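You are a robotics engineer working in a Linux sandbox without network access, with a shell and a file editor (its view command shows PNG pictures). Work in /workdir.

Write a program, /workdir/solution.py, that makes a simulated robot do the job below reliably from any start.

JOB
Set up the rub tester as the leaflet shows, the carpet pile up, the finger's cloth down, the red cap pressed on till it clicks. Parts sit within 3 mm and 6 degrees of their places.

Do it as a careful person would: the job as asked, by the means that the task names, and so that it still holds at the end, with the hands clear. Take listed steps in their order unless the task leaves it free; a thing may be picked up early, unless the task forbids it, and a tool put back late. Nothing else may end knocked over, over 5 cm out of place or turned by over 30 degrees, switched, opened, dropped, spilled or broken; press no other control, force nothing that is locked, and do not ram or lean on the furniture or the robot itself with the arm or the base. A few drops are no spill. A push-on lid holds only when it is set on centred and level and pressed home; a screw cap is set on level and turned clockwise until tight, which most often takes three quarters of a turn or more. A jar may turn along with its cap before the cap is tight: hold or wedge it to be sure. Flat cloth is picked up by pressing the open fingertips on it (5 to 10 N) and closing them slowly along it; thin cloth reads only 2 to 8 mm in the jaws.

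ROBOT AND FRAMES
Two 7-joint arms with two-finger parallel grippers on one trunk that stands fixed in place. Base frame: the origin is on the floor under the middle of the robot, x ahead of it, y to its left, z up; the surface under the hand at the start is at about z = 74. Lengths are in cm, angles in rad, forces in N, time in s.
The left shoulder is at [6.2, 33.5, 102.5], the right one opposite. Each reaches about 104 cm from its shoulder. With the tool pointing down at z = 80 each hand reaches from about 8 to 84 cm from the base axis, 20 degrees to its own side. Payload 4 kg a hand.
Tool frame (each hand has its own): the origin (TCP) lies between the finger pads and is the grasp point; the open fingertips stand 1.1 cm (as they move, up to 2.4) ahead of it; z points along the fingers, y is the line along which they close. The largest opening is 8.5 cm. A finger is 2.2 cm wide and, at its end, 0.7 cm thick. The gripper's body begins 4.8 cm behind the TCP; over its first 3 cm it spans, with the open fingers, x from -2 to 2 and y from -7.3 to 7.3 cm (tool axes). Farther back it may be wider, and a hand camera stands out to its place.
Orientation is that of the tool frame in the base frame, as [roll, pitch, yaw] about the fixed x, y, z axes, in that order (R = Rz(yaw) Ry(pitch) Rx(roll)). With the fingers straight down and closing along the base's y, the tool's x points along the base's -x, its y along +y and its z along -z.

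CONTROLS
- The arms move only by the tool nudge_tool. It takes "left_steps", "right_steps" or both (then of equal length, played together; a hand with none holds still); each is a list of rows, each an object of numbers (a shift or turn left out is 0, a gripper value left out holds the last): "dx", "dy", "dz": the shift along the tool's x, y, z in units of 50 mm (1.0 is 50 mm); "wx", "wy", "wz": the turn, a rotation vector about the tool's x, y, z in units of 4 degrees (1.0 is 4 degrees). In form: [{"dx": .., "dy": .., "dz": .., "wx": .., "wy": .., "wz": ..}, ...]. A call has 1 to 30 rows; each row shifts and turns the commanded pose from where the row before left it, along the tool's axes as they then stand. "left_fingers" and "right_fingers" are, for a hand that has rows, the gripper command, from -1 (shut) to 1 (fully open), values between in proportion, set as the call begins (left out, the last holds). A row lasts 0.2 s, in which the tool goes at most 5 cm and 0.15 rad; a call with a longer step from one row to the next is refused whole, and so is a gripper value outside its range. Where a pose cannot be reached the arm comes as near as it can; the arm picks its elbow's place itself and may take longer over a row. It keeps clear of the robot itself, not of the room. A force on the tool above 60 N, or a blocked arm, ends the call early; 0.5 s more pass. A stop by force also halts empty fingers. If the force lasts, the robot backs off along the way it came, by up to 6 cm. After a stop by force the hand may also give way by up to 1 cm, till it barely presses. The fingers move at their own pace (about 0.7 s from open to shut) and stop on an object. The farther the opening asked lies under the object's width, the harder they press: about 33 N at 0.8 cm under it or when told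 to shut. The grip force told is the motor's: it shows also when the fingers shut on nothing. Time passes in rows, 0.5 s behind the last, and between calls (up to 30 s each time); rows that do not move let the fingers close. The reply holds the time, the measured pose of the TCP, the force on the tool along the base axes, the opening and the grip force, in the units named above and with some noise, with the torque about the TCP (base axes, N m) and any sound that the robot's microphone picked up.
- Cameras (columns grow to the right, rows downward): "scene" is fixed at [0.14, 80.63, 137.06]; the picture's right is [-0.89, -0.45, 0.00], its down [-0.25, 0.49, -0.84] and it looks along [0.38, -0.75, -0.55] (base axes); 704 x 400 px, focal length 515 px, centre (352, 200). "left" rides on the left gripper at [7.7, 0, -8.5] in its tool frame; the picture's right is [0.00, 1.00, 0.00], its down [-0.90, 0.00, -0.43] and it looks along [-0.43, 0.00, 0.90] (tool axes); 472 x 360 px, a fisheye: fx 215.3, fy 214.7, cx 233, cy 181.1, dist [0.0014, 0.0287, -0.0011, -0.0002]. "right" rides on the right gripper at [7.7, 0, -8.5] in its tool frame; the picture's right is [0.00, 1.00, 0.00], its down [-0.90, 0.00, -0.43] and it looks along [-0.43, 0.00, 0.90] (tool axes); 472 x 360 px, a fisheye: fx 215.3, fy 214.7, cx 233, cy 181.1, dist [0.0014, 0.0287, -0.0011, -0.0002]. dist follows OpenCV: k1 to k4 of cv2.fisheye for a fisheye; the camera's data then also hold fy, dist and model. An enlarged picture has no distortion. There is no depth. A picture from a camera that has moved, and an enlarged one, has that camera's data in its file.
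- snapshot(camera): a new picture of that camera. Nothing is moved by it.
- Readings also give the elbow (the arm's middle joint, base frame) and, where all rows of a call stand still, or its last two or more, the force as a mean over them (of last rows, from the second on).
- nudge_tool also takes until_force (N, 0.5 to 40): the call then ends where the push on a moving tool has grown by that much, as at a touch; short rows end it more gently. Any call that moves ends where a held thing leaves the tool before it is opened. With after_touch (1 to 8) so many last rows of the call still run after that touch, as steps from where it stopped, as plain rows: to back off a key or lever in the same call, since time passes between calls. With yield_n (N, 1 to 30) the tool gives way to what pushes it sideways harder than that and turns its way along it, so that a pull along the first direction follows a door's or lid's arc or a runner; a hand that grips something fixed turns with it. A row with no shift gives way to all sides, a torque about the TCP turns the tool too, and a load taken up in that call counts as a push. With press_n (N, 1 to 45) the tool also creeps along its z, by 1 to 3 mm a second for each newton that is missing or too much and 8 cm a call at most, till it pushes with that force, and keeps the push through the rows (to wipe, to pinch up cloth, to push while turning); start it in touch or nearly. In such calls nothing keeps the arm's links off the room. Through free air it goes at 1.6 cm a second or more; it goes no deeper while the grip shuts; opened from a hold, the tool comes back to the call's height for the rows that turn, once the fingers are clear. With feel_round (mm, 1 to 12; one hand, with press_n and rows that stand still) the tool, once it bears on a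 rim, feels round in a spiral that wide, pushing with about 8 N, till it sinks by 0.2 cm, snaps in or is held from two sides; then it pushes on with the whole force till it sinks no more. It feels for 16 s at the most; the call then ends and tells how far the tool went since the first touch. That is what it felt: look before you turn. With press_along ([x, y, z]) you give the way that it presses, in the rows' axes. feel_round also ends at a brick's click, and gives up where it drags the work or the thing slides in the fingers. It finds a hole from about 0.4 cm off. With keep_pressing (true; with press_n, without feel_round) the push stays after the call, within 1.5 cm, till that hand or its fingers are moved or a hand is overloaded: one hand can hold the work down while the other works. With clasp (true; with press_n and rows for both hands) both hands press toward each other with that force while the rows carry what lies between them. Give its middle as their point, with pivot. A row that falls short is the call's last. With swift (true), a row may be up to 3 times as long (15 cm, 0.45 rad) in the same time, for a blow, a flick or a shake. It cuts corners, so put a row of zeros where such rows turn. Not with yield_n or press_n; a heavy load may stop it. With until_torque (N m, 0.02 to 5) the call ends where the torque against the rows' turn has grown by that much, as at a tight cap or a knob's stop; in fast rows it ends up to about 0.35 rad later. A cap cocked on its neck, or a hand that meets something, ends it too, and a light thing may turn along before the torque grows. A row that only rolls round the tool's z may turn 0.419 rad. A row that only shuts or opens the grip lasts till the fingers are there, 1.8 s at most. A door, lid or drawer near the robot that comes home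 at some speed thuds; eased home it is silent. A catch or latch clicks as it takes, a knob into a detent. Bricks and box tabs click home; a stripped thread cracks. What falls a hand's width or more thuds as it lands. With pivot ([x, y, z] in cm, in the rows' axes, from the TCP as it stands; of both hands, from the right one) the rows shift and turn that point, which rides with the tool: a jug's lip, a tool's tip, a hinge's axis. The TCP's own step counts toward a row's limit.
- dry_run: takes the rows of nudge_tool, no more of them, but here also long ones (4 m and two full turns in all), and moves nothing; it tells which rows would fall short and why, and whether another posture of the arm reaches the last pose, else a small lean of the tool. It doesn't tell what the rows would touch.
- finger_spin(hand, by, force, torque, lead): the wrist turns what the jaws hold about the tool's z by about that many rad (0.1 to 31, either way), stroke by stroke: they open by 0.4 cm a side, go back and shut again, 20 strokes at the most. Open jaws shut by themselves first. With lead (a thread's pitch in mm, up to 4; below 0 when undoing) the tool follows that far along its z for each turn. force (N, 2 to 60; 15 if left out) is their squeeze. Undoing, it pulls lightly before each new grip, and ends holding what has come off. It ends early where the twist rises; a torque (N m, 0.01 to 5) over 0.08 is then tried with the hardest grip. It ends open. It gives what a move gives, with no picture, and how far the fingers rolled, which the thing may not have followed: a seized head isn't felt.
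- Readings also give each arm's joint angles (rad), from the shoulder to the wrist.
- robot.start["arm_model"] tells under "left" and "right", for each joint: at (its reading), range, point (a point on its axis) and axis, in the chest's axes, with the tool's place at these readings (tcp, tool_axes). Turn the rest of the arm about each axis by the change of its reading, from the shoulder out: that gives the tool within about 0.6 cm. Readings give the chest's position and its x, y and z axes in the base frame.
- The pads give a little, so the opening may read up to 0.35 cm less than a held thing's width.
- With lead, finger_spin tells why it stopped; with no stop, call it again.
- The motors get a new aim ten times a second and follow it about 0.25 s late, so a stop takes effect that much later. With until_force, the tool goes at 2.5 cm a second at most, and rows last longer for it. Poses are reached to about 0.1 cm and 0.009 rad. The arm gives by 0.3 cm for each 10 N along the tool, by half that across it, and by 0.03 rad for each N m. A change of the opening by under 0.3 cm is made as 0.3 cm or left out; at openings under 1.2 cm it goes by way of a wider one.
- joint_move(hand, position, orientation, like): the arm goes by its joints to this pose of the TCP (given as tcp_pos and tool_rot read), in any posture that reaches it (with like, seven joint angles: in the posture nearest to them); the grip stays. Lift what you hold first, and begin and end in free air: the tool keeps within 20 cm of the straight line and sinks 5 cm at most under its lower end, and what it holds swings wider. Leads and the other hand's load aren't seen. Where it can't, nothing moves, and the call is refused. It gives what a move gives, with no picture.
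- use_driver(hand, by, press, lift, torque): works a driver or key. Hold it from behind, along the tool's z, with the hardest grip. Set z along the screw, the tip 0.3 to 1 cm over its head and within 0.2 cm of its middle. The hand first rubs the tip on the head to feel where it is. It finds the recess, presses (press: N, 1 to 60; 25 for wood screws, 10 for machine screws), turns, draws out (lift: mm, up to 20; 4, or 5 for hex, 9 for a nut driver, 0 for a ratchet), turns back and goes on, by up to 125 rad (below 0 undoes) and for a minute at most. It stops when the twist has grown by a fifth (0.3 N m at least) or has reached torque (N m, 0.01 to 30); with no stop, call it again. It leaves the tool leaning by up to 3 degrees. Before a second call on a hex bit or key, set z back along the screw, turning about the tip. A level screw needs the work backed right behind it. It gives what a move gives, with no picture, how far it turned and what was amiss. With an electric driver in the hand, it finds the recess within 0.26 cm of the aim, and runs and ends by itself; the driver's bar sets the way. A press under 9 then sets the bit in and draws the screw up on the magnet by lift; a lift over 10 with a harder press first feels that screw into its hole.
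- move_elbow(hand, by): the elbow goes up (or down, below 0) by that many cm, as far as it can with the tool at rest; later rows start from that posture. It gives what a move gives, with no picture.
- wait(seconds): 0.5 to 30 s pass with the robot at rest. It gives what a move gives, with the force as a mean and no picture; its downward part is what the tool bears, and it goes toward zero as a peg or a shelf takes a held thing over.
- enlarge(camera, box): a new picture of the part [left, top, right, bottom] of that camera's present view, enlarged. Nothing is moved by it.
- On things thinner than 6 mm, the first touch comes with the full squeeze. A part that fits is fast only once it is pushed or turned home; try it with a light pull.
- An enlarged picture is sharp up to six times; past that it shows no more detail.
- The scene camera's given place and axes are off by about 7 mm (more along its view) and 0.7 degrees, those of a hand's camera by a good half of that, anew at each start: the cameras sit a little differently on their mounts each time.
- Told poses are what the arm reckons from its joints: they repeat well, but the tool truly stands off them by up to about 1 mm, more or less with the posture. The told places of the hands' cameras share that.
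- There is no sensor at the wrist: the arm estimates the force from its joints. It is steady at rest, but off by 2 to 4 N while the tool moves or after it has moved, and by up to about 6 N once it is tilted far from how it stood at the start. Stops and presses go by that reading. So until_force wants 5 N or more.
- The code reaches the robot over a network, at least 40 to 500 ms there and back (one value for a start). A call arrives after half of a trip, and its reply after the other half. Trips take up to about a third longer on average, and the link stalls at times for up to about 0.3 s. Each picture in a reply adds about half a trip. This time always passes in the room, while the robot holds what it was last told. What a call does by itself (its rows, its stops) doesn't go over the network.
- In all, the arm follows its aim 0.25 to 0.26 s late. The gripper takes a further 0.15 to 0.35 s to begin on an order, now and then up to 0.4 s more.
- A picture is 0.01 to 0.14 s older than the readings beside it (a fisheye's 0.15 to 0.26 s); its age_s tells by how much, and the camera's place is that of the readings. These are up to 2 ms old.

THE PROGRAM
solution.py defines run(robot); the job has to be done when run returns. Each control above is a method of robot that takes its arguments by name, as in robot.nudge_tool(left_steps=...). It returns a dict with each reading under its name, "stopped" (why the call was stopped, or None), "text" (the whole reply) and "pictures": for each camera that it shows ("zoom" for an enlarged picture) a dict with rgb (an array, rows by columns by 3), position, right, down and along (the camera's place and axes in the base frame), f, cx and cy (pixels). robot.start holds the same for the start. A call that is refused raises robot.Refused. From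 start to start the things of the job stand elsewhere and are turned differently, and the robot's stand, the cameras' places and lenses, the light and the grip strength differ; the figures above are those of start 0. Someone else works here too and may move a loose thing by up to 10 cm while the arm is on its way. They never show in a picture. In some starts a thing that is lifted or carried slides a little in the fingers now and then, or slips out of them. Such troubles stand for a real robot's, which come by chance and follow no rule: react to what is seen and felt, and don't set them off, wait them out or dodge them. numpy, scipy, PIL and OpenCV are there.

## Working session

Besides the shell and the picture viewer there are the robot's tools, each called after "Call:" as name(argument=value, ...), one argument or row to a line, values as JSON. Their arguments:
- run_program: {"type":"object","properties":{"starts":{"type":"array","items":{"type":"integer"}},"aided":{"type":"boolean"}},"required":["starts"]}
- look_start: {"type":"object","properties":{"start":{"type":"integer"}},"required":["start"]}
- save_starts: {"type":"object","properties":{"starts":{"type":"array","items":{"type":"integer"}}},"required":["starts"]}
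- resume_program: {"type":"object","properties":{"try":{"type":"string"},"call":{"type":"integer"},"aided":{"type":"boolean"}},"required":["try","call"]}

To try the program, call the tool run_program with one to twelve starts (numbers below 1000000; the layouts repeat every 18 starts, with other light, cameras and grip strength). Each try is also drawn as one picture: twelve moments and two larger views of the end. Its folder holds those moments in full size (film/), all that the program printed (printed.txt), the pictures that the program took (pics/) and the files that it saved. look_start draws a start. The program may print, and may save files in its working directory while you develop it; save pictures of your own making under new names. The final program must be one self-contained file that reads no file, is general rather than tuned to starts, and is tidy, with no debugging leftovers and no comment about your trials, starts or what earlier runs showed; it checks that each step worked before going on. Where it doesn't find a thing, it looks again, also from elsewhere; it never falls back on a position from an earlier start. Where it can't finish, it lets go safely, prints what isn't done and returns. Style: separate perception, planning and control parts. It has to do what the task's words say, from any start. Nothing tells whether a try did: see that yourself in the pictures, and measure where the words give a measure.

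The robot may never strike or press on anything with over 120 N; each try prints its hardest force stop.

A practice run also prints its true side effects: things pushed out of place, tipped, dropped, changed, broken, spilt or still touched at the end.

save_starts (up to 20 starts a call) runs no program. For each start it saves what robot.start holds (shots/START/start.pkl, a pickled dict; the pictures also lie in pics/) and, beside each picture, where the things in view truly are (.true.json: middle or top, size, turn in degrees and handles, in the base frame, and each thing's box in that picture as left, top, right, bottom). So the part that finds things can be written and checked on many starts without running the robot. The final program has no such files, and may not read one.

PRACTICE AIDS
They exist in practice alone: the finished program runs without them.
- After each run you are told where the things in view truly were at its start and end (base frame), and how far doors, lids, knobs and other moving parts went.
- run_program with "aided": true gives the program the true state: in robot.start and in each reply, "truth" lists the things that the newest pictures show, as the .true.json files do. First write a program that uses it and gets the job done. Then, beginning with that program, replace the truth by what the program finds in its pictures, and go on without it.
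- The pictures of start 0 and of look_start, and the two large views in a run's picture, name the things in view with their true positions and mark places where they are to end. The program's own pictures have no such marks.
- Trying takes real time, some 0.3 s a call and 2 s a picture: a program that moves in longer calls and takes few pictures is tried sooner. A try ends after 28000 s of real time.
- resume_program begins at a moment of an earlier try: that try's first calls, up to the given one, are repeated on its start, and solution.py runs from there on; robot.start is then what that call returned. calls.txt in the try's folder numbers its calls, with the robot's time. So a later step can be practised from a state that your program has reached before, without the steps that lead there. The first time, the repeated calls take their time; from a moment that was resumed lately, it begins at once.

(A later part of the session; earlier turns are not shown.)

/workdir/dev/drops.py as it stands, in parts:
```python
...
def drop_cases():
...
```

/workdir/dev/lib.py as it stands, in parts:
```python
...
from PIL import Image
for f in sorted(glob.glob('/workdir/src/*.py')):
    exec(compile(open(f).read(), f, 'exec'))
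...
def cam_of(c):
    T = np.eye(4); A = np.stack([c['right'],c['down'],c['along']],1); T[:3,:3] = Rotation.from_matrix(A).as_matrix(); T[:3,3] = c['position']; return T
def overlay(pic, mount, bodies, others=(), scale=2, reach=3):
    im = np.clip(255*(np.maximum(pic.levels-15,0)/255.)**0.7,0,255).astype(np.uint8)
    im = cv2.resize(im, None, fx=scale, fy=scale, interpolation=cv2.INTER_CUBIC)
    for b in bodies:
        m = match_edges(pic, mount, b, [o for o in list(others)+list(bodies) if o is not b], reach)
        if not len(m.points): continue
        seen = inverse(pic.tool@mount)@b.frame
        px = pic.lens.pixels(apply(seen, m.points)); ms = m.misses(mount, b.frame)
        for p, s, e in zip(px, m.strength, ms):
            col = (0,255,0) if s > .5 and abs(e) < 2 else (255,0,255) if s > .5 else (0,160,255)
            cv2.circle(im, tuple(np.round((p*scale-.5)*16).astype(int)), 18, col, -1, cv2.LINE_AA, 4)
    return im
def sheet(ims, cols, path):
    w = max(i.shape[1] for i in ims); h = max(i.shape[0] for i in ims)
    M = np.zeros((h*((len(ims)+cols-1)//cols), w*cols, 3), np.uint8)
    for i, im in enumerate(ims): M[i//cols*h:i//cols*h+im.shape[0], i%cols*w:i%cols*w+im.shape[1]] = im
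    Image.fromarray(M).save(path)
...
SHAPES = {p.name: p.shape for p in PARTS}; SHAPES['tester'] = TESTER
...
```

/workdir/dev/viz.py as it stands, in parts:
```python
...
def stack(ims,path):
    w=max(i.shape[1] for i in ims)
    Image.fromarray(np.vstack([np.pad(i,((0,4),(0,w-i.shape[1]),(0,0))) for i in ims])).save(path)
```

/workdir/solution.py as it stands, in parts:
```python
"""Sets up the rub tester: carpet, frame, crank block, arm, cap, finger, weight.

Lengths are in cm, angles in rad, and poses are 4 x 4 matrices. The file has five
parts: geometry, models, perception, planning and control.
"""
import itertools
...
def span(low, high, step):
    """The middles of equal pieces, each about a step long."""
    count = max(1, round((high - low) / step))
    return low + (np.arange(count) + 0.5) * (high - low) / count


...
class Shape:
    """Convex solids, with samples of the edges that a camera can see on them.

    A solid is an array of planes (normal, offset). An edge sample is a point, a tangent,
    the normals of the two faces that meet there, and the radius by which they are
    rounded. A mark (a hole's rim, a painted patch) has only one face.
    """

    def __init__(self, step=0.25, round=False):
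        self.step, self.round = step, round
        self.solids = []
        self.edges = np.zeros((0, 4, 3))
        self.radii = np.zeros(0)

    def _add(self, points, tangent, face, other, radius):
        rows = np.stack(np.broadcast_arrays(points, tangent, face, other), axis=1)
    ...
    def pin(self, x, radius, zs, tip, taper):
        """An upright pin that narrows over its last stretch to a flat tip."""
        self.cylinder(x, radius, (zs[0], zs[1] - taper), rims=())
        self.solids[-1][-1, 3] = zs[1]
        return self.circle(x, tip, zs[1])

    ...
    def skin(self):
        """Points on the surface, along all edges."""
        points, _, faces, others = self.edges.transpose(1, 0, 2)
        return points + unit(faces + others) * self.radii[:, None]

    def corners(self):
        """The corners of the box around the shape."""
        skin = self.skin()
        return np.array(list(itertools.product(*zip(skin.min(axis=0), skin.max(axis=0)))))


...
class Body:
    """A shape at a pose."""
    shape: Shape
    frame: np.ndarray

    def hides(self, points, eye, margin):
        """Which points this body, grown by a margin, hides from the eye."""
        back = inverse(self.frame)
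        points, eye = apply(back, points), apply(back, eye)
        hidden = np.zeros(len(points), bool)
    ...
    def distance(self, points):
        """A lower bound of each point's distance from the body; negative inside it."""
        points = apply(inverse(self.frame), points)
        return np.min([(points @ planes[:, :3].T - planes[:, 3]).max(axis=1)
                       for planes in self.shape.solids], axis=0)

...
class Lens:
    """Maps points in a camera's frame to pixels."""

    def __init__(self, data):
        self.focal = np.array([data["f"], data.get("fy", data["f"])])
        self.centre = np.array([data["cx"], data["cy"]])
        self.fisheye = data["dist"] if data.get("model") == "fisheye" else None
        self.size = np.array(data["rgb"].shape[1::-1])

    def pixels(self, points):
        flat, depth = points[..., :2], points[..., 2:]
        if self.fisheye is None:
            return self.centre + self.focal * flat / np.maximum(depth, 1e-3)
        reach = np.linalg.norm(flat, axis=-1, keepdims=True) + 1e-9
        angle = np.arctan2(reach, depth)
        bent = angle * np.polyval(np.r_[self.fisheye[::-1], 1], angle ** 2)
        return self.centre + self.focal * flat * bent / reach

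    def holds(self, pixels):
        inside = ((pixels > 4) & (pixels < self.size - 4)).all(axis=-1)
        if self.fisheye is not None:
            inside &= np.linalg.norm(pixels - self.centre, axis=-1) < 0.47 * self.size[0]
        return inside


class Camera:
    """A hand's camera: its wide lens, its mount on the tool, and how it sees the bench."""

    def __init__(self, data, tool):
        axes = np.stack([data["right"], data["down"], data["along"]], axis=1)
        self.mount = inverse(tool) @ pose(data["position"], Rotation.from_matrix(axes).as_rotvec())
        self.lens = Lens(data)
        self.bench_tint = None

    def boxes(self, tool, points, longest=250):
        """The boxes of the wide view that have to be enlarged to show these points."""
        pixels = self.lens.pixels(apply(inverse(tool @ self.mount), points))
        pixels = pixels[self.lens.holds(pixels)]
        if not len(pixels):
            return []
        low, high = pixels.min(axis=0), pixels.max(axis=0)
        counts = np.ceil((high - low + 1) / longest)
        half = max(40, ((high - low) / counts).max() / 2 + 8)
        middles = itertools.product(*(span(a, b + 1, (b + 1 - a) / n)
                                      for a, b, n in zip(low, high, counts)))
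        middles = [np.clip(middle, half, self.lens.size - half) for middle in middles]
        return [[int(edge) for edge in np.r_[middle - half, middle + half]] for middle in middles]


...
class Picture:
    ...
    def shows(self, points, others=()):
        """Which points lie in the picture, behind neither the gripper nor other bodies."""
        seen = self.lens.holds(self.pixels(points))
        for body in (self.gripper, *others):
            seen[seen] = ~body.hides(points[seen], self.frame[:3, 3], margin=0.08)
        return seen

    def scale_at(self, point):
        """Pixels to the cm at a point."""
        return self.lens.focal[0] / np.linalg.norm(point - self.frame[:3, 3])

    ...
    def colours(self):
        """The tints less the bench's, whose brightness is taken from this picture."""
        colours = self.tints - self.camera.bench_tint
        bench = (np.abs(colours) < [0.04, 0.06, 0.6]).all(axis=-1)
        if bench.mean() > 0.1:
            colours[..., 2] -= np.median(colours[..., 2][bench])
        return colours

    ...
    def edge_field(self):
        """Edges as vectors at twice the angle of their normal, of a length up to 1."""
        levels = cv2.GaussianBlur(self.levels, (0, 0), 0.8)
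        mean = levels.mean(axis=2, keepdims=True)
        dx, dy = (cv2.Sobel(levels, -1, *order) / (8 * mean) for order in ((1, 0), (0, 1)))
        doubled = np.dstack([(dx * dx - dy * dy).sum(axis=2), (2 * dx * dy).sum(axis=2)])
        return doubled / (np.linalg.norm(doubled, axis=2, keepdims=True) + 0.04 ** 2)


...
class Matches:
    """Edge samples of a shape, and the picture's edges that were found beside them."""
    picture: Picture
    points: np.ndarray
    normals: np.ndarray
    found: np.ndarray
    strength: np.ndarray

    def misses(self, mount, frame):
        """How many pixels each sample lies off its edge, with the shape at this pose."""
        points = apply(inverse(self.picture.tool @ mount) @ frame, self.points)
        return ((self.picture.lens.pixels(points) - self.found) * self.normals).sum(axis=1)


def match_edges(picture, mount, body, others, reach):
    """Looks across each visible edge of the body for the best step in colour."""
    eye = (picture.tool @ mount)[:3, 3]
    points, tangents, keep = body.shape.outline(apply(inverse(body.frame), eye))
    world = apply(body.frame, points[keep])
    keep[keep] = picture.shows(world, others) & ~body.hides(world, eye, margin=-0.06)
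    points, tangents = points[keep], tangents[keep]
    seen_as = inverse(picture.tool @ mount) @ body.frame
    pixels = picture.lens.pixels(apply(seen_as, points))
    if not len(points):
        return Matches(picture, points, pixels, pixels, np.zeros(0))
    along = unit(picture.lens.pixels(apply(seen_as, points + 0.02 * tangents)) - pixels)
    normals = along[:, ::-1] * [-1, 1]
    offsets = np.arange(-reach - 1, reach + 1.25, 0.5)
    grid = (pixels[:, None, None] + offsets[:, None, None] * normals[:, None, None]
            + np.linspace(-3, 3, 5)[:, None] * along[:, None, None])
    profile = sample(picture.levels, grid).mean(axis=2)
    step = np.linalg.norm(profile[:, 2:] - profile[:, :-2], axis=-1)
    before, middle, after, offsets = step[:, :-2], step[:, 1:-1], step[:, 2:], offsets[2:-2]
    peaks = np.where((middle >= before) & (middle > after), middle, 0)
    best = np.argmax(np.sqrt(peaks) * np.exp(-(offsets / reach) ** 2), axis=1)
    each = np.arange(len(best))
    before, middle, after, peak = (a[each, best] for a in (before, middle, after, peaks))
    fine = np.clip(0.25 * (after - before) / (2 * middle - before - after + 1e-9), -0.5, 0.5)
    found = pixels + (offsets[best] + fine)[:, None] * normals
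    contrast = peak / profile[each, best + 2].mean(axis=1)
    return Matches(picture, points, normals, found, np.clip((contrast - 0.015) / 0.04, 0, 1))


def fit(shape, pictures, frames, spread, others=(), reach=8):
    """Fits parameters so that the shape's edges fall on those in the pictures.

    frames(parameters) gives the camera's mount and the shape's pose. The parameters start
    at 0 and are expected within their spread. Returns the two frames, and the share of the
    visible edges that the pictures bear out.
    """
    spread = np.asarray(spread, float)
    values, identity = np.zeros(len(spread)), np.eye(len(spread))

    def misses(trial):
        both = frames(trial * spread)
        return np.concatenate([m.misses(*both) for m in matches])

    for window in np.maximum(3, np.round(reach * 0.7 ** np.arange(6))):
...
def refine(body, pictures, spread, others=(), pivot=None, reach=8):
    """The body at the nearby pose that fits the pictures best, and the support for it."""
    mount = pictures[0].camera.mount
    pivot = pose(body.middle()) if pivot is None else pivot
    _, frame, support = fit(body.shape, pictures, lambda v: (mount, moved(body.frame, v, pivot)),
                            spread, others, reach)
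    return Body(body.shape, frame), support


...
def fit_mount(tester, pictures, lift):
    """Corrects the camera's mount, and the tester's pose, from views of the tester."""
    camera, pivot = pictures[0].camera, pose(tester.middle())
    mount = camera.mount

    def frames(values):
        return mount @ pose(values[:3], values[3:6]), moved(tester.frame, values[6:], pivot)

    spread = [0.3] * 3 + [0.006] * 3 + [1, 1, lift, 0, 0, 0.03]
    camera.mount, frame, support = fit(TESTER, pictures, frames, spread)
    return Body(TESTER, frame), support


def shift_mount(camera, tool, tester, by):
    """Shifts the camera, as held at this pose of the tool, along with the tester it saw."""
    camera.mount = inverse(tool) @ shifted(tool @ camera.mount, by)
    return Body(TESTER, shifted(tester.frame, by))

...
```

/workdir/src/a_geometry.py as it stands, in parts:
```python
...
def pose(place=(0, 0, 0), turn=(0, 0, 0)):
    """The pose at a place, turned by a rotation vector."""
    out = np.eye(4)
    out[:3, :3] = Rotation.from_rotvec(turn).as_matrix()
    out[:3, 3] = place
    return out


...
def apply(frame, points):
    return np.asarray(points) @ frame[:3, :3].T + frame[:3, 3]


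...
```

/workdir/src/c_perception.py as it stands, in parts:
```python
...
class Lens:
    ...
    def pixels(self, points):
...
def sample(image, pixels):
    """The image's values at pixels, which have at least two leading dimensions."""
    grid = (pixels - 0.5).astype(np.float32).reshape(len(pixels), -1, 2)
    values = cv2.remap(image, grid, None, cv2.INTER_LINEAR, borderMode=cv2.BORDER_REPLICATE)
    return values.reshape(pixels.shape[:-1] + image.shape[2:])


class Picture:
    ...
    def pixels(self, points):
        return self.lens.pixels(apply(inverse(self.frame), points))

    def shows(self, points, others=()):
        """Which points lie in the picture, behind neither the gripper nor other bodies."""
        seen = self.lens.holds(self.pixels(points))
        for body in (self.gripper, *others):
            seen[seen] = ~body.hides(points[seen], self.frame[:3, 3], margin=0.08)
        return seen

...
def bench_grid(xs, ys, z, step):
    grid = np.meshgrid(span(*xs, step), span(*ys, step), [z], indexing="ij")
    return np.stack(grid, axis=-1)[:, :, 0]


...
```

View /workdir/pics/a.png

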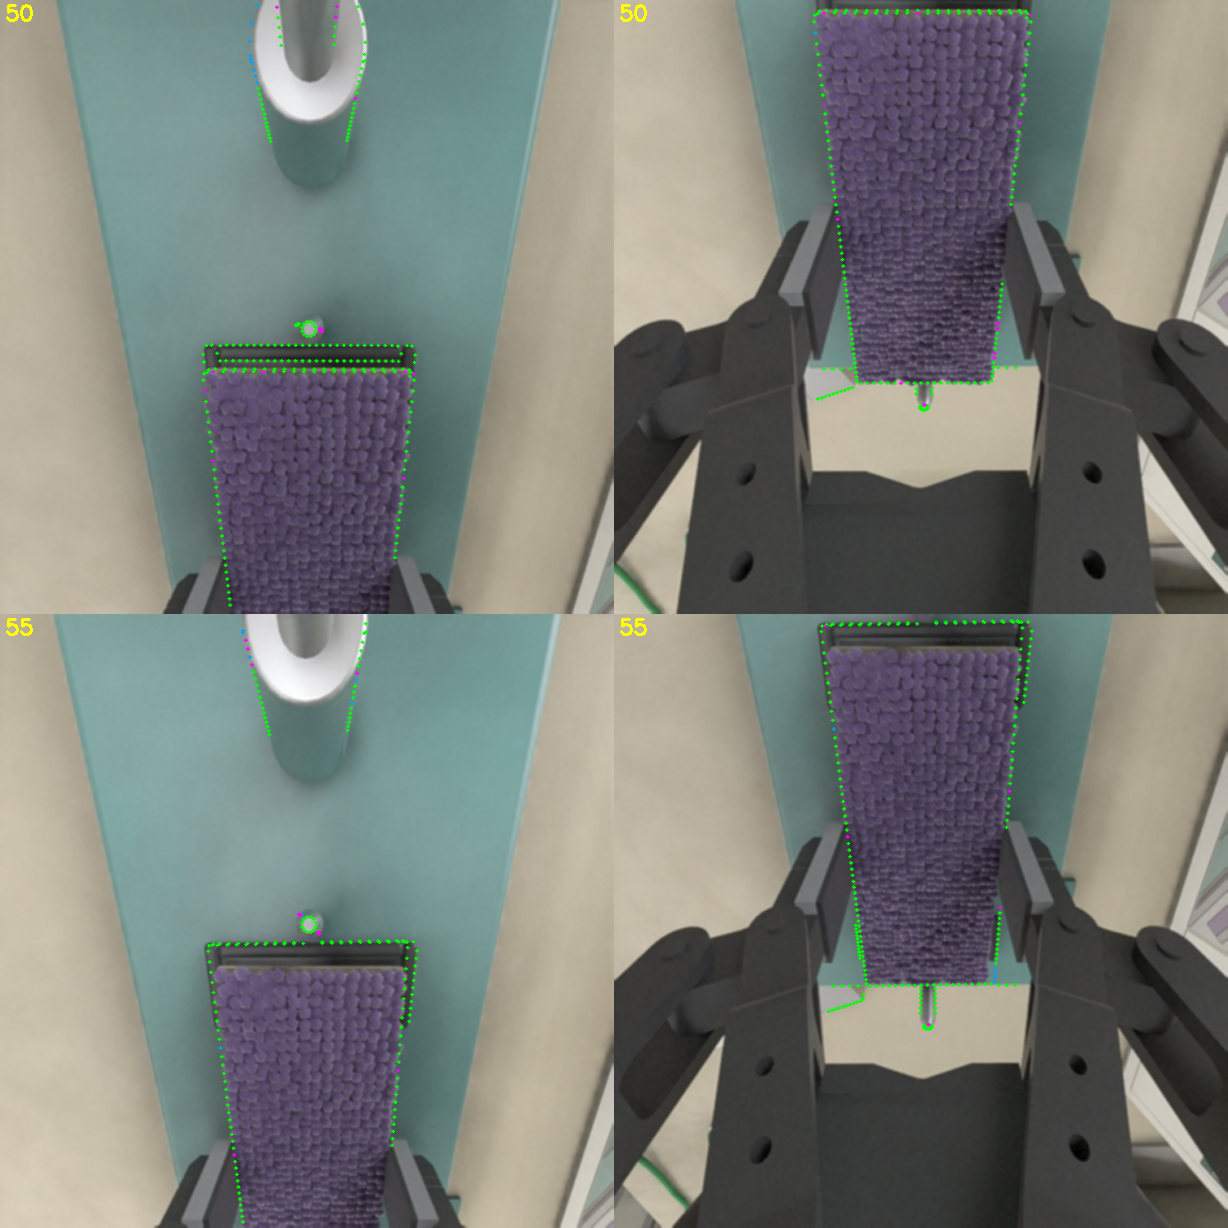

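```bash
cd /workdir && cat > dev/t5.py <<'EOF'
exec(open('/workdir/dev/drops.py').read().split("if __name__")[0])
cases = drop_cases()
tag, name, pics, bodies, t, f = cases[44]
fr = pose(t['centre'], np.radians(t['yaw'])*Z)
g = bench_grid((-5.5,5.5),(-1.8,1.8),0.4,0.1).reshape(-1,3)
ims=[]
for p in pics:
    for tagp, pts in (('back', apply(fr,g)), ('bench', apply(fr,g+[0,6,-0.9])), ('bench', apply(fr,g+[0,-6,-0.9]))):
        s = p.shows(pts)
        if s.sum()>100:
            c = sample(p.colours, p.pixels(pts[s])[:,None])[:,0]
            print(tagp, np.round(np.percentile(c,[5,50,95],axis=0).T,2).tolist())
    ims.append(overlay(p,p.camera.mount,[],scale=1))
for p in pics:
    c=p.colours
    ims.append(np.clip(np.dstack([128+c[...,0]*500,128+c[...,2]*150,128+c[...,1]*500]),0,255).astype(np.uint8))
sheet(ims,4,'/workdir/pics/a.png')
EOF
python3 dev/t5.py
```

```text
back [[0.05, 0.06, 0.06], [-0.12, -0.12, -0.11], [-0.4, -0.36, -0.31]]
bench [[-0.01, -0.0, 0.0], [-0.01, -0.0, 0.01], [-0.42, -0.04, -0.01]]
back [[0.05, 0.05, 0.06], [-0.12, -0.12, -0.11], [-0.35, -0.29, -0.24]]
bench [[-0.01, -0.0, 0.0], [-0.02, -0.0, 0.01], [-0.39, 0.0, 0.03]]
bench [[-0.01, -0.0, 0.0], [-0.01, -0.01, 0.0], [-0.1, 0.06, 0.1]]
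back [[0.05, 0.06, 0.07], [-0.13, -0.12, -0.1], [-0.37, -0.29, -0.24]]
bench [[-0.01, -0.0, 0.0], [-0.02, -0.01, -0.0], [-0.13, 0.02, 0.07]]
back [[0.05, 0.06, 0.07], [-0.12, -0.12, -0.1], [-0.43, -0.35, -0.3]]
bench [[-0.0, 0.0, 0.01], [-0.02, -0.01, -0.0], [-0.35, -0.0, 0.03]]
bench [[-0.01, -0.0, 0.0], [-0.02, -0.01, -0.0], [-0.19, -0.04, 0.01]]
```

View /workdir/pics/a.png

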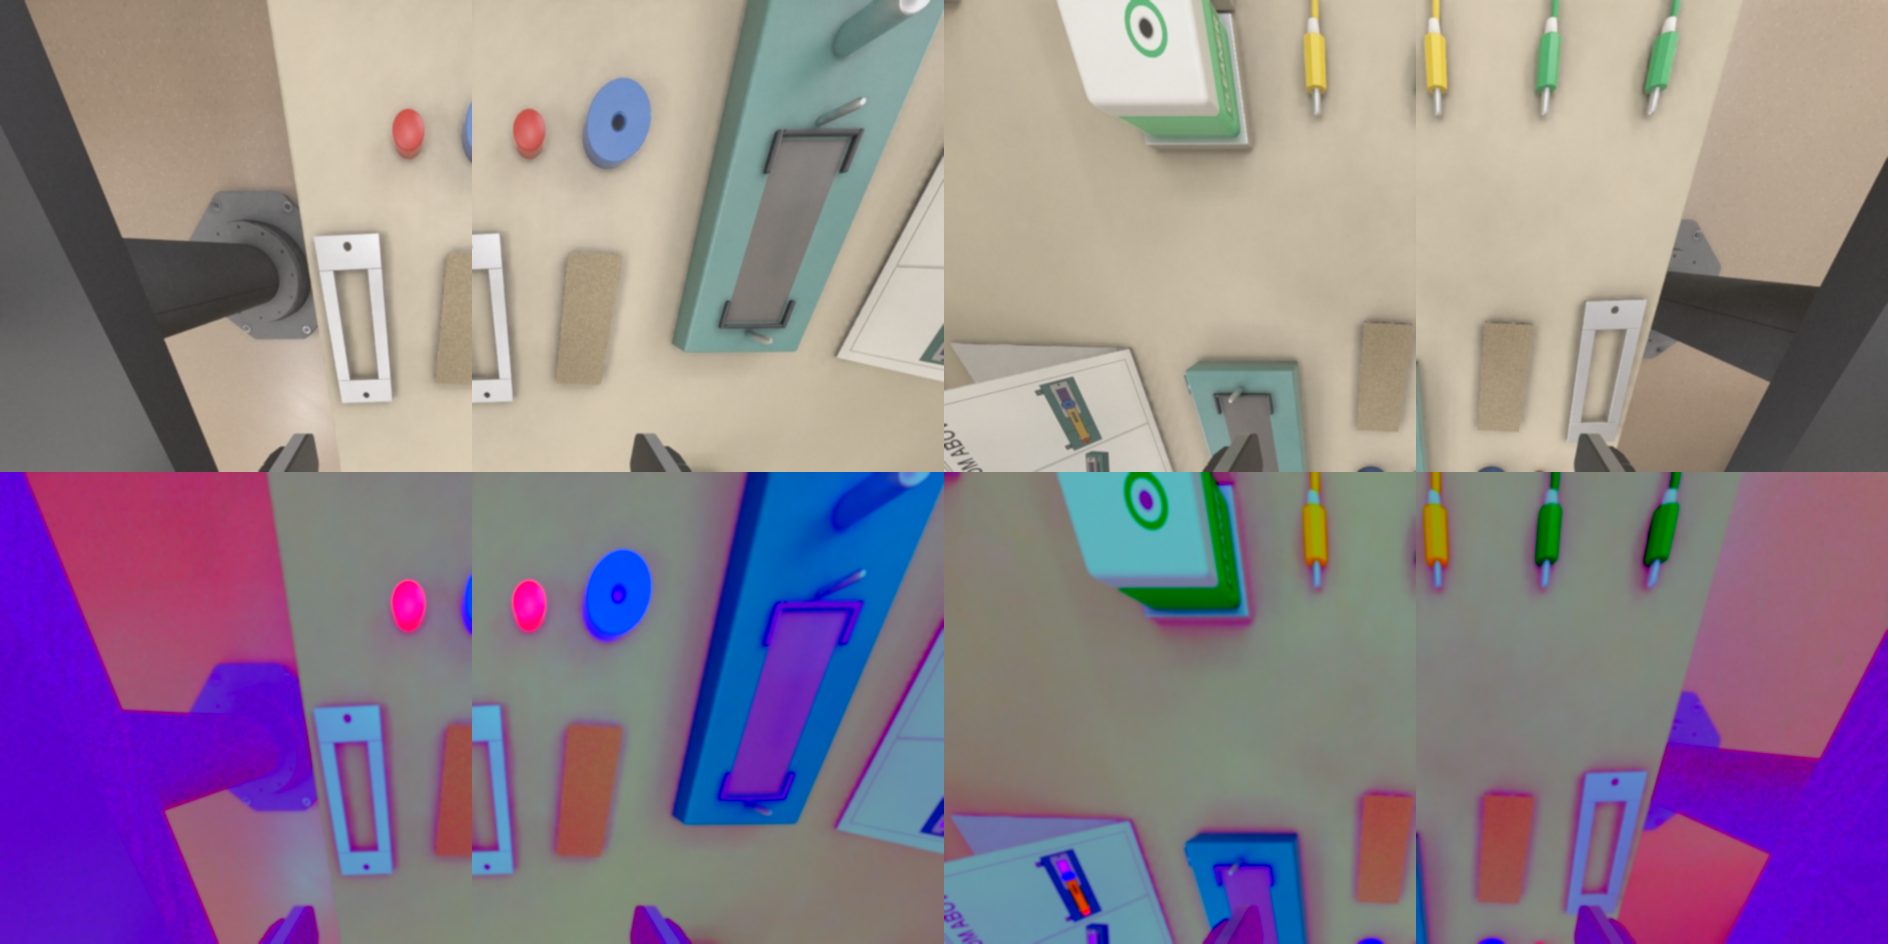

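```bash
cd /workdir && cp -r src src_v1 && cat > src/a_geometry.py <<'EOF'
"""Sets up the rub tester: carpet, frame, crank block, arm, cap, finger, weight.

Lengths are in cm, angles in rad, and poses are 4 x 4 matrices. The file has five
parts: geometry, models, perception, planning and control.
"""
import itertools
from dataclasses import dataclass, replace
from functools import cached_property, lru_cache

import cv2
import numpy as np
from scipy import ndimage
from scipy.spatial.transform import Rotation

# ======================================================================================
# Geometry
# ======================================================================================

X, Y, Z = np.eye(3)
RANDOM = np.random.default_rng(0)


def pose(place=(0, 0, 0), turn=(0, 0, 0)):
    """The pose at a place, turned by a rotation vector; or many of them."""
    place, turn = np.broadcast_arrays(np.asarray(place, float), turn)
    out = np.tile(np.eye(4), place.shape[:-1] + (1, 1))
    turns = Rotation.from_rotvec(np.array(turn, float).reshape(-1, 3)).as_matrix()
    out[..., :3, :3] = turns.reshape(place.shape + (3,))
    out[..., :3, 3] = place
    return out


def inverse(frame):
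    return np.linalg.inv(frame)


def apply(frame, points):
    return np.asarray(points) @ frame[:3, :3].T + frame[:3, 3]


def shifted(frame, by):
    out = frame.copy()
    out[:3, 3] += by
    return out


def at_height(frame, z):
    return shifted(frame, (z - frame[2, 3]) * Z)


def turn_of(frame):
    return Rotation.from_matrix(frame[:3, :3]).as_rotvec()


def yaw_of(frame):
    return np.arctan2(frame[1, 0], frame[0, 0])


def tilt_of(frame):
    """The angle between a frame's z and the vertical."""
    return np.arccos(np.clip(frame[2, 2], -1, 1))


def unit(vectors):
    return vectors / (np.linalg.norm(vectors, axis=-1, keepdims=True) + 1e-12)


def span(low, high, step):
    """The middles of equal pieces, each about a step long."""
    count = max(1, round((high - low) / step))
    return low + (np.arange(count) + 0.5) * (high - low) / count


def within(limit, step):
    count = int(limit / step + 1e-6)
    return step * np.arange(-count, count + 1)


def around(count):
    angles = span(0, 2 * np.pi, 2 * np.pi / count)
    return np.stack([np.cos(angles), np.sin(angles), np.zeros(count)], axis=1)


def grid(*axes):
    return np.stack(np.meshgrid(*axes, indexing="ij"), axis=-1)


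class Shape:
    """Convex solids, with samples of the edges that a camera can see on them.

    A solid is an array of planes (normal, offset). An edge sample is a point, a tangent,
    the normals of the two faces that meet there, and the radius by which they are
    rounded. A mark, such as a hole's rim, has only one face. A sample is tinted if the
    shape's own colour ends at it.
    """

    def __init__(self, colour=None, step=0.25, round=False):
        self.colour, self.step, self.round = colour, step, round
        self.solids = []
        self.edges = np.zeros((0, 4, 3))
        self.radii = np.zeros(0)
        self.tinted = np.zeros(0, bool)

    def _add(self, points, tangent, face, other, radius, tinted):
        rows = np.stack(np.broadcast_arrays(points, tangent, face, other), axis=1)
        self.edges = np.concatenate([self.edges, rows])
        self.radii = np.r_[self.radii, np.full(len(rows), radius)]
        self.tinted = np.r_[self.tinted, np.full(len(rows), tinted)]
        return self

    def _ring(self, radius):
        return around(max(12, int(2 * np.pi * radius / self.step)))

    def solid(self, xs, ys, zs, frame=np.eye(4)):
        """A box without edges to see."""
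        ends, normals = np.sort([xs, ys, zs], axis=1), np.r_[-frame[:3, :3].T, frame[:3, :3].T]
        self.solids.append(np.c_[normals, np.r_[-ends[:, 0], ends[:, 1]] + normals @ frame[:3, 3]])
        return self

    def wires(self, xs, ys, zs, rounding=0.0, frame=np.eye(4), rims=(0, 1), tinted=True):
        """The edges of a box; rims chooses among those of its bottom and its top."""
        inner, axes = np.sort([xs, ys, zs], axis=1) + [rounding, -rounding], frame[:3, :3].T
        for along, a, b in ((0, 1, 2), (1, 0, 2), (2, 0, 1)):
            for i, j in itertools.product((0, 1), rims if b == 2 else (0, 1)):
                points = (span(*inner[along], self.step)[:, None] * axes[along]
                          + inner[a, i] * axes[a] + inner[b, j] * axes[b] + frame[:3, 3])
                self._add(points, axes[along], (2 * i - 1) * axes[a], (2 * j - 1) * axes[b],
                          rounding, tinted)
        return self

    def box(self, xs, ys, zs, frame=np.eye(4), **looks):
        return self.solid(xs, ys, zs, frame).wires(xs, ys, zs, frame=frame, **looks)

    def cylinder(self, x, radius, zs, rounding=0.0, rims=(0, 1), tinted=True):
        normals = np.concatenate([around(16), [-Z, Z]])
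        self.solids.append(np.c_[normals, np.r_[radius + normals[:16, 0] * x, -zs[0], zs[1]]])
        axis = x * X + span(zs[0] + rounding, zs[1] - rounding, self.step)[:, None] * Z
        for i, j in itertools.product((-1, 1), (-1, 1)):
            self._add(axis, Z, i * X, j * Y, radius, tinted)
        out = self._ring(radius)
        for end in rims:
            face = (2 * end - 1) * Z
            points = x * X + zs[end] * Z + (radius - rounding) * out - rounding * face
            self._add(points, np.cross(Z, out), face, out, rounding, tinted)
        return self

    def pin(self, x, radius, zs, tip, taper):
        """An upright pin that narrows over its last stretch to a flat tip."""
        self.cylinder(x, radius, (zs[0], zs[1] - taper), rims=(), tinted=False)
        self.solids[-1][-1, 3] = zs[1]
        return self.circle(x, tip, zs[1])

    def circle(self, x, radius, z, face=Z):
        out = self._ring(radius)
        return self._add(x * X + z * Z + radius * out, np.cross(Z, out), face, 0 * Z, 0.0, False)

    def line(self, start, end, face=Z):
        start, way = np.array(start, float), np.subtract(end, start)
        points = start + span(0, np.linalg.norm(way), self.step)[:, None] * unit(way)
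        return self._add(points, unit(way), face, 0 * Z, 0.0, False)

    def rectangle(self, xs, half, z, face=Z):
        corners = [(xs[0], -half, z), (xs[1], -half, z), (xs[1], half, z), (xs[0], half, z)]
        for start, end in zip(corners, corners[1:] + corners[:1]):
            self.line(start, end, face)
        return self

    def outline(self, eyes, every=1):
        """For each eye and edge sample: where it shows, the way outward, whether it shows."""
        points, tangents, faces, others = self.edges[::every].astype(np.float32).transpose(1, 0, 2)
        sight = eyes[..., None, :].astype(np.float32) - points
        front, other_front = (sight * faces).sum(-1) > 0, (sight * others).sum(-1) > 0
        outward = unit(np.cross(tangents, sight))
        outward *= np.where((outward * (faces + others)).sum(-1, keepdims=True) < 0, -1, 1)
        return points + outward * self.radii[::every, None], outward, front != other_front

    @cached_property
    def skin(self):
        """Points on the surface, along all edges."""
        points, _, faces, others = self.edges.transpose(1, 0, 2)
        return points + unit(faces + others) * self.radii[:, None]

    @cached_property
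    def corners(self):
        """The corners of the box around the shape."""
        return np.array(list(itertools.product(*zip(self.skin.min(0), self.skin.max(0)))))

    @cached_property
    def size(self):
        return np.ptp(self.skin, axis=0)

    @cached_property
    def centre(self):
        """The middle of the shape without its pins."""
        bulk = self.skin[self.tinted]
        return (bulk.min(axis=0) + bulk.max(axis=0)) / 2

    @cached_property
    def landmarks(self):
        """Points by which two poses of the shape are compared."""
        return self.corners * ([0, 0, 1] if self.round else 1)


@dataclass(frozen=True, eq=False)
class Body:
    """A shape at a pose."""
    shape: Shape
    frame: np.ndarray

    @cached_property
    def skin(self):
        return apply(self.frame, self.shape.skin)

    @property
    def middle(self):
        return apply(self.frame, self.shape.centre)

    def shifted(self, by):
        return Body(self.shape, shifted(self.frame, by))

    def on_level(self, z):
        """The body raised or lowered until its lowest point is at this height."""
        return self.shifted((z - self.skin[:, 2].min()) * Z)

    def meets(self, starts, ends, margin=0.0):
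        """After what share of each way it meets the body, grown by a margin; else infinity."""
        back = inverse(self.frame)
        starts, ways = apply(back, starts), (ends - starts) @ self.frame[:3, :3]
        shares = np.full(len(ways), np.inf)
        for planes in self.shape.solids:
            rise = ways @ planes[:, :3].T + 1e-12
            crossing = (planes[:, 3] + margin - starts @ planes[:, :3].T) / rise
            enter = np.where(rise < 0, crossing, 0).max(axis=1, initial=0)
            leave = np.where(rise > 0, crossing, 1).min(axis=1, initial=1)
            shares = np.where(enter < leave, np.minimum(shares, enter), shares)
        return shares

    def distance(self, points):
        """A lower bound of each point's distance from the body; negative inside it."""
        points = apply(inverse(self.frame), points)
        return np.min([(points @ planes[:, :3].T - planes[:, 3]).max(axis=1)
                       for planes in self.shape.solids], axis=0)

    def offset(self, other):
        """How far any landmark lies from its like on the other body."""
        marks = self.shape.landmarks
        return np.linalg.norm(apply(self.frame, marks) - apply(other.frame, marks), axis=1).max()

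    def gap(self, others, limit=2.0):
        """The least distance from other bodies, up to a limit."""
        gaps = [limit]
        for other in others:
            for a, b in ((self, other), (other, self)):
                near = ((b.skin > a.skin.min(0) - limit) & (b.skin < a.skin.max(0) + limit)).all(1)
                if near.any():
                    gaps.append(a.distance(b.skin[near]).min())
        return min(gaps)

EOF
cat > src/b_models.py <<'EOF'

# ======================================================================================
# Models: the tester, its parts and the gripper
# ======================================================================================
# The tester's frame lies on the bench under the spindle, with x toward the carpet's bed
# and y toward the leaflet. A part's frame lies in the middle of its underside, with x
# along its length.

BED_X, BED_Z, POST_X = 20.5, 3.0, 9.0
CRANK_PIN, SMALL_HOLE, BIG_HOLE = -2.0, -10.3, 9.9
BOTH = np.array([-1, 1])


def tester_shape():
    shape = Shape("teal", step=0.4)
    shape.box((-5, 30), 5.5 * BOTH, (0, BED_Z), rounding=0.3)
    shape.box(5 * BOTH, 5.5 * BOTH, (BED_Z - 0.6, 5), rounding=0.3)
    shape.step = 0.2
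    shape.circle(0, 2.3, 5.02)
    shape.pin(0, 0.5, (5, 6.4), tip=0.35, taper=0.3)
    shape.pin(1.6, 0.3, (5, 6.2), tip=0.2, taper=0.3)
    shape.cylinder(POST_X, 0.9, (BED_Z, 6.6), rounding=0.05, rims=(1,), tinted=False)
    shape.pin(POST_X, 0.4, (6.6, 8.8), tip=0.25, taper=0.4)
    fence = dict(zs=(BED_Z, BED_Z + 0.5), rounding=0.13, tinted=False)
    for end in BOTH:
        shape.pin(BED_X + end * 7.5, 0.3, (BED_Z, 5.8), tip=0.15, taper=0.4)
        shape.line((BED_X - 4.4, end * 2.5, BED_Z), (BED_X + 4.4, end * 2.5, BED_Z))
        shape.box(BED_X + end * np.array([6.6, 7.0]), 2.6 * BOTH, **fence)
        for side in BOTH:
            shape.box(BED_X + end * np.array([4.5, 7.0]), (side * 2.6, side * 3.0), **fence)
    return shape


def plate(colour, length, width, height, holes, slot=None):
    """A flat part as it shows, which is a little smaller for its bevelled edges."""
    xs, ys, zs = (length / 2 - 0.03) * BOTH, (width / 2 - 0.03) * BOTH, (0, height)
    shape = Shape(colour).wires(xs, ys, zs)
    for z, face in ((0, -Z), (height, Z)):
        for x, radius in holes:
            shape.circle(x, radius, z, face)
        if slot:
            shape.rectangle(*slot, z, face)
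    if not slot:
        return shape.solid(xs, ys, zs)
    for end, slot_end, side in zip(xs, slot[0], BOTH):
        shape.solid((end, slot_end), ys, zs).solid(xs, (side * slot[1], side * ys[1]), zs)
    return shape


def leaflet_shape():
    """The room behind the tester in which the leaflet leans."""
    slope = pose((0, 6.5, 0), -0.63 * X)
    shape = Shape(step=1.0).solid((-10, 42), (0, 20), (0, 33), slope)
    for z in range(0, 34, 2):
        shape.line(*apply(slope, [(-10, 0, z), (42, 0, z)]))
    return shape


@dataclass(frozen=True, eq=False)
class Part:
    name: str
    shape: Shape
    seat: tuple     # x and z of its underside on the tester
    entry: float    # how far over its seat it first meets a fence, pin or hole
    width: float    # between the jaws
    hold: float     # the height at which the pads take it
    likes: int      # how many turns about its upright axis look alike
    flips: bool     # whether it is the same upside down
    carrier: str    # the thing that decides where exactly it sits


TESTER, LEAFLET = tester_shape(), leaflet_shape()
CARPET = Part(
    "carpet", Shape("purple").box(6.47 * BOTH, 2.47 * BOTH, (0, 0.3), rims=(0,))
    .box(6.45 * BOTH, 2.45 * BOTH, (0.3, 0.8), rims=(1,)),
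    seat=(BED_X, BED_Z), entry=0.5, width=5.0, hold=0.5, likes=2, flips=False, carrier="tester")
FRAME = Part(
    "frame", plate("grey", 16.8, 5.8, 0.9, [(-7.5, 0.38), (7.5, 0.38)], (5.6 * BOTH, 1.6)),
    seat=(BED_X, 4.0), entry=1.8, width=5.8, hold=0.5, likes=2, flips=True, carrier="tester")
BLOCK = Part(
    "block", plate("black", 6.0, 2.8, 1.6, [(0.4, 0.58), (2.0, 0.38)])
    .pin(CRANK_PIN, 0.4, (1.6, 4.2), tip=0.25, taper=0.4),
    seat=(-0.4, 5.0), entry=1.4, width=2.8, hold=0.7, likes=1, flips=False, carrier="tester")
ARM = Part(
    "arm", plate("yellow", 23.4, 3.0, 1.0, [(SMALL_HOLE, 0.48), (BIG_HOLE, 0.88)],
                 ((0.3, 5.9), 0.48)),
    seat=(7.9, 6.6), entry=2.6, width=3.0, hold=0.5, likes=1, flips=True, carrier="block")
CAP = Part(
    "cap", Shape("red", 0.15, round=True).cylinder(0, 1.2, (0, 2.3), rounding=0.04)
    .circle(0, 0.5, 0, -Z),
    seat=(-2.4, 7.6), entry=1.6, width=2.4, hold=1.1, likes=24, flips=False, carrier="arm")
FINGER = Part(
    "finger", Shape("grey", 0.15, round=True).cylinder(0, 0.8, (0, 5.2), rims=(0,))
    .circle(0, 0.8, 5.2).pin(0, 0.4, (5.2, 7.6), tip=0.25, taper=0.4),
    seat=(17.8, 4.0), entry=3.6, width=1.6, hold=4.4, likes=24, flips=False, carrier="arm")
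WEIGHT = Part(
    "weight", Shape("blue", round=True).cylinder(0, 2.3, (0, 2.2), rounding=0.05)
    .circle(0, 0.58, 2.2).circle(0, 0.58, 0, -Z),
    seat=(17.8, 9.2), entry=2.4, width=4.6, hold=0.8, likes=24, flips=True, carrier="finger")
PARTS = CARPET, FRAME, BLOCK, ARM, CAP, FINGER, WEIGHT


def fingertip(opening):
    """How far the fingertips stand ahead of the TCP; they swing on links."""
    return np.sqrt(5.74 ** 2 - (opening / 2 - 0.544) ** 2) - 3.28


@lru_cache(maxsize=None)
def gripper_shape(opening):
    """The gripper in the tool frame."""
    shape, half, tip = Shape("black", step=0.4), opening / 2, fingertip(opening)
    for side in BOTH:
        shape.box(1.1 * BOTH, (side * half, side * (half + 0.8)), (tip - 3.8, tip))
        shape.box(1.1 * BOTH, (side * half, side * (half + 1.5)), (tip - 3.8, tip - 1.2))
        shape.box(1.4 * BOTH, (side * half, side * (half + 2.4)), (tip - 5.0, tip - 3.5))
        for start, end, wide in (((half + 2.55, tip - 5.1), (6.2, -7.5), 1.4),
                                 ((half + 0.8, tip - 4.2), (1.3, -7.7), 2.0)):
            way = np.subtract(end, start) * [side, 1]
            link = pose((0, side * start[0], start[1]), np.arctan2(way[1], way[0]) * X)
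            shape.box(wide * BOTH, (-0.6, np.hypot(*way) + 0.6), 0.65 * BOTH, link)
    return shape.box(3.8 * BOTH, 4.3 * BOTH, (-16, -6.3))


# The hand's camera and the arm's last link, in the tool frame.
WRIST = (Shape(step=1.0).box((3.8, 10.5), 2.4 * BOTH, (-14, -7.3))
         .box(5 * BOTH, 5 * BOTH, (-36, -16)))

EOF
cat > src/c_perception.py <<'EOF'

# ======================================================================================
# Perception
# ======================================================================================

# Tests on log(red / green), log(blue / green) and log(green), each less the bench's own.
COLOURS = dict(
    teal=lambda red, blue, light: (red < -0.2) & (blue > 0) & (blue < 0.4),
    purple=lambda red, blue, light: (red > -0.05) & (blue > 0.3) & (light < -0.4),
    tan=lambda red, blue, light: (abs(red - 0.07) < 0.06) & (abs(blue + 0.15) < 0.09),
    grey=lambda red, blue, light: (abs(red) < 0.16) & (blue > 0.08) & (light > -0.7),
    black=lambda red, blue, light: (abs(red) < 0.2) & (abs(blue) < 0.3) & (light < -0.75),
    yellow=lambda red, blue, light: blue < -0.5,
    red=lambda red, blue, light: red > 0.45,
    blue=lambda red, blue, light: (red < -0.15) & (blue > 0.42))


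class Lens:
    """Maps points in a camera's frame to pixels."""

    def __init__(self, data):
        self.focal = np.array([data["f"], data.get("fy", data["f"])])
        self.centre = np.array([data["cx"], data["cy"]])
        self.fisheye = data["dist"] if data.get("model") == "fisheye" else None
        self.size = np.array(data["rgb"].shape[1::-1])

    def pixels(self, points):
        flat, depth = points[..., :2], points[..., 2:]
        if self.fisheye is None:
            return self.centre + self.focal * flat / np.maximum(depth, 1e-3)
        reach = np.linalg.norm(flat, axis=-1, keepdims=True) + 1e-9
        angle = np.arctan2(reach, depth)
        bent = angle * np.polyval(np.r_[self.fisheye[::-1], 1], angle ** 2)
        return self.centre + self.focal * flat * bent / reach

    def holds(self, pixels):
        inside = ((pixels > 4) & (pixels < self.size - 4)).all(axis=-1)
        if self.fisheye is not None:
            inside &= np.linalg.norm(pixels - self.centre, axis=-1) < 0.47 * self.size[0]
        return inside


class Camera:
    """A hand's camera: its wide lens, its mount on the tool, and how it sees the bench."""

    def __init__(self, data, tool):
        axes = np.stack([data["right"], data["down"], data["along"]], axis=1)
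        self.mount = inverse(tool) @ pose(data["position"], Rotation.from_matrix(axes).as_rotvec())
        self.lens = Lens(data)
        self.bench_tint = None

    def boxes(self, tool, points, longest=250):
        """The boxes of the wide view that have to be enlarged to show these points."""
        pixels = self.lens.pixels(apply(inverse(tool @ self.mount), points))
        pixels = pixels[self.lens.holds(pixels)]
        if not len(pixels):
            return []
        low, high = pixels.min(axis=0), pixels.max(axis=0) + 1
        sides = (high - low) / np.ceil((high - low) / longest)
        half = max(55, sides.max() / 2 + 8)
        middles = np.clip(grid(*map(span, low, high, sides)), half, self.lens.size - half)
        return [[int(edge) for edge in np.r_[m - half, m + half]] for m in middles.reshape(-1, 2)]


def sample(image, pixels):
    """The image's values at pixels."""
    flat = (pixels - 0.5).astype(np.float32).reshape(-1, 2)
    rows = np.pad(flat, ((0, 256 - len(flat) % 256), (0, 0))).reshape(-1, 256, 2)
    values = cv2.remap(image, rows, None, cv2.INTER_LINEAR, borderMode=cv2.BORDER_REPLICATE)
    values = values.reshape((-1,) + image.shape[2:])[:len(flat)]
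    return values.reshape(pixels.shape[:-1] + image.shape[2:])


def blurred(image, sigma):
    return cv2.GaussianBlur(image.astype(np.float32), (0, 0), sigma)


class Picture:
    """An enlarged picture from a hand's camera, with the tool's pose when it was taken."""

    def __init__(self, data, camera, tool, opening):
        self.camera, self.tool, self.lens = camera, tool, Lens(data)
        self.gripper = Body(gripper_shape(round(max(opening, 0), 1)), tool)
        self.rgb = data["rgb"]
        self.depths = {}

    @property
    def frame(self):
        return self.tool @ self.camera.mount

    @property
    def eye(self):
        return self.frame[:3, 3]

    def pixels(self, points):
        return self.lens.pixels(apply(inverse(self.frame), points))

    def shows(self, points, others=()):
        """Which points lie in the picture, behind neither the gripper nor other bodies."""
        seen = self.lens.holds(self.pixels(points))
        for body in (self.gripper, *others):
            seen[seen] = body.meets(self.eye, points[seen], margin=0.08) > 1
        return seen

    def scale_at(self, point):
        """Pixels to the cm at a point."""
        return self.lens.focal[0] / np.linalg.norm(point - self.eye)

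    def depth_of(self, body, far=200.0):
        """For every fourth pixel, how far from the eye it meets a body."""
        if body not in self.depths:
            pixels = grid(*(span(0, side, 4) for side in self.lens.size)).transpose(1, 0, 2)
            outline = self.pixels(body.skin)
            near = ((pixels > outline.min(0) - 8) & (pixels < outline.max(0) + 8)).all(axis=-1)
            flat = (pixels[near] - self.lens.centre) / self.lens.focal
            ends = apply(self.frame, far * unit(np.c_[flat, np.ones(len(flat))]))
            self.depths[body] = np.full(near.shape, far, np.float32)
            self.depths[body][near] = far * np.minimum(1, body.meets(self.eye, ends, 0.08))
        return self.depths[body]

    @cached_property
    def tints(self):
        red, green, blue = np.log(blurred(self.rgb, 1.3) + 6).transpose(2, 0, 1)
        return np.dstack([red - green, blue - green, green])

    @cached_property
    def colours(self):
        """The tints less the bench's, whose brightness is taken from this picture."""
        colours = self.tints - self.camera.bench_tint
        bench = (np.abs(colours) < [0.04, 0.06, 0.6]).all(axis=-1)
        if bench.mean() > 0.1:
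            colours[..., 2] -= np.median(colours[..., 2][bench])
        return colours

    def mask(self, colour):
        return COLOURS[colour](*self.colours.transpose(2, 0, 1))

    def coloured(self, colour, points):
        """Which points show in a colour."""
        return COLOURS[colour](*sample(self.colours, self.pixels(points)).T)

    @cached_property
    def levels(self):
        """The picture with its grain, and the tufts of the carpet's pile, smoothed out."""
        levels = blurred(self.rgb, 0.8) + 15
        pile = (blurred(self.mask("purple"), 1.5) > 0.5)[..., None]
        even = blurred(levels * pile, 8) / (blurred(pile, 8)[..., None] + 1e-6)
        share = np.clip(2 * blurred(pile, 1.5) - 1, 0, 1)[..., None]
        return levels + share * (even - levels)

    @cached_property
    def edge_field(self):
        """Edges as vectors at twice the angle of their normal, of a length up to 1."""
        levels = blurred(self.levels, 0.8)
        mean = levels.mean(axis=2, keepdims=True)
        dx, dy = (cv2.Sobel(levels, -1, *order) / (8 * mean) for order in ((1, 0), (0, 1)))
        doubled = np.dstack([(dx * dx - dy * dy).sum(axis=2), (2 * dx * dy).sum(axis=2)])
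        return doubled / (np.linalg.norm(doubled, axis=2, keepdims=True) + 0.04 ** 2)


def learn_bench_tint(pictures, points):
    tints = [sample(p.tints, p.pixels(points[p.shows(points)])) for p in pictures]
    pictures[0].camera.bench_tint = np.median(np.concatenate(tints), axis=0)


# ---- fitting a shape's edges to pictures ----------------------------------------------

@dataclass
class Matches:
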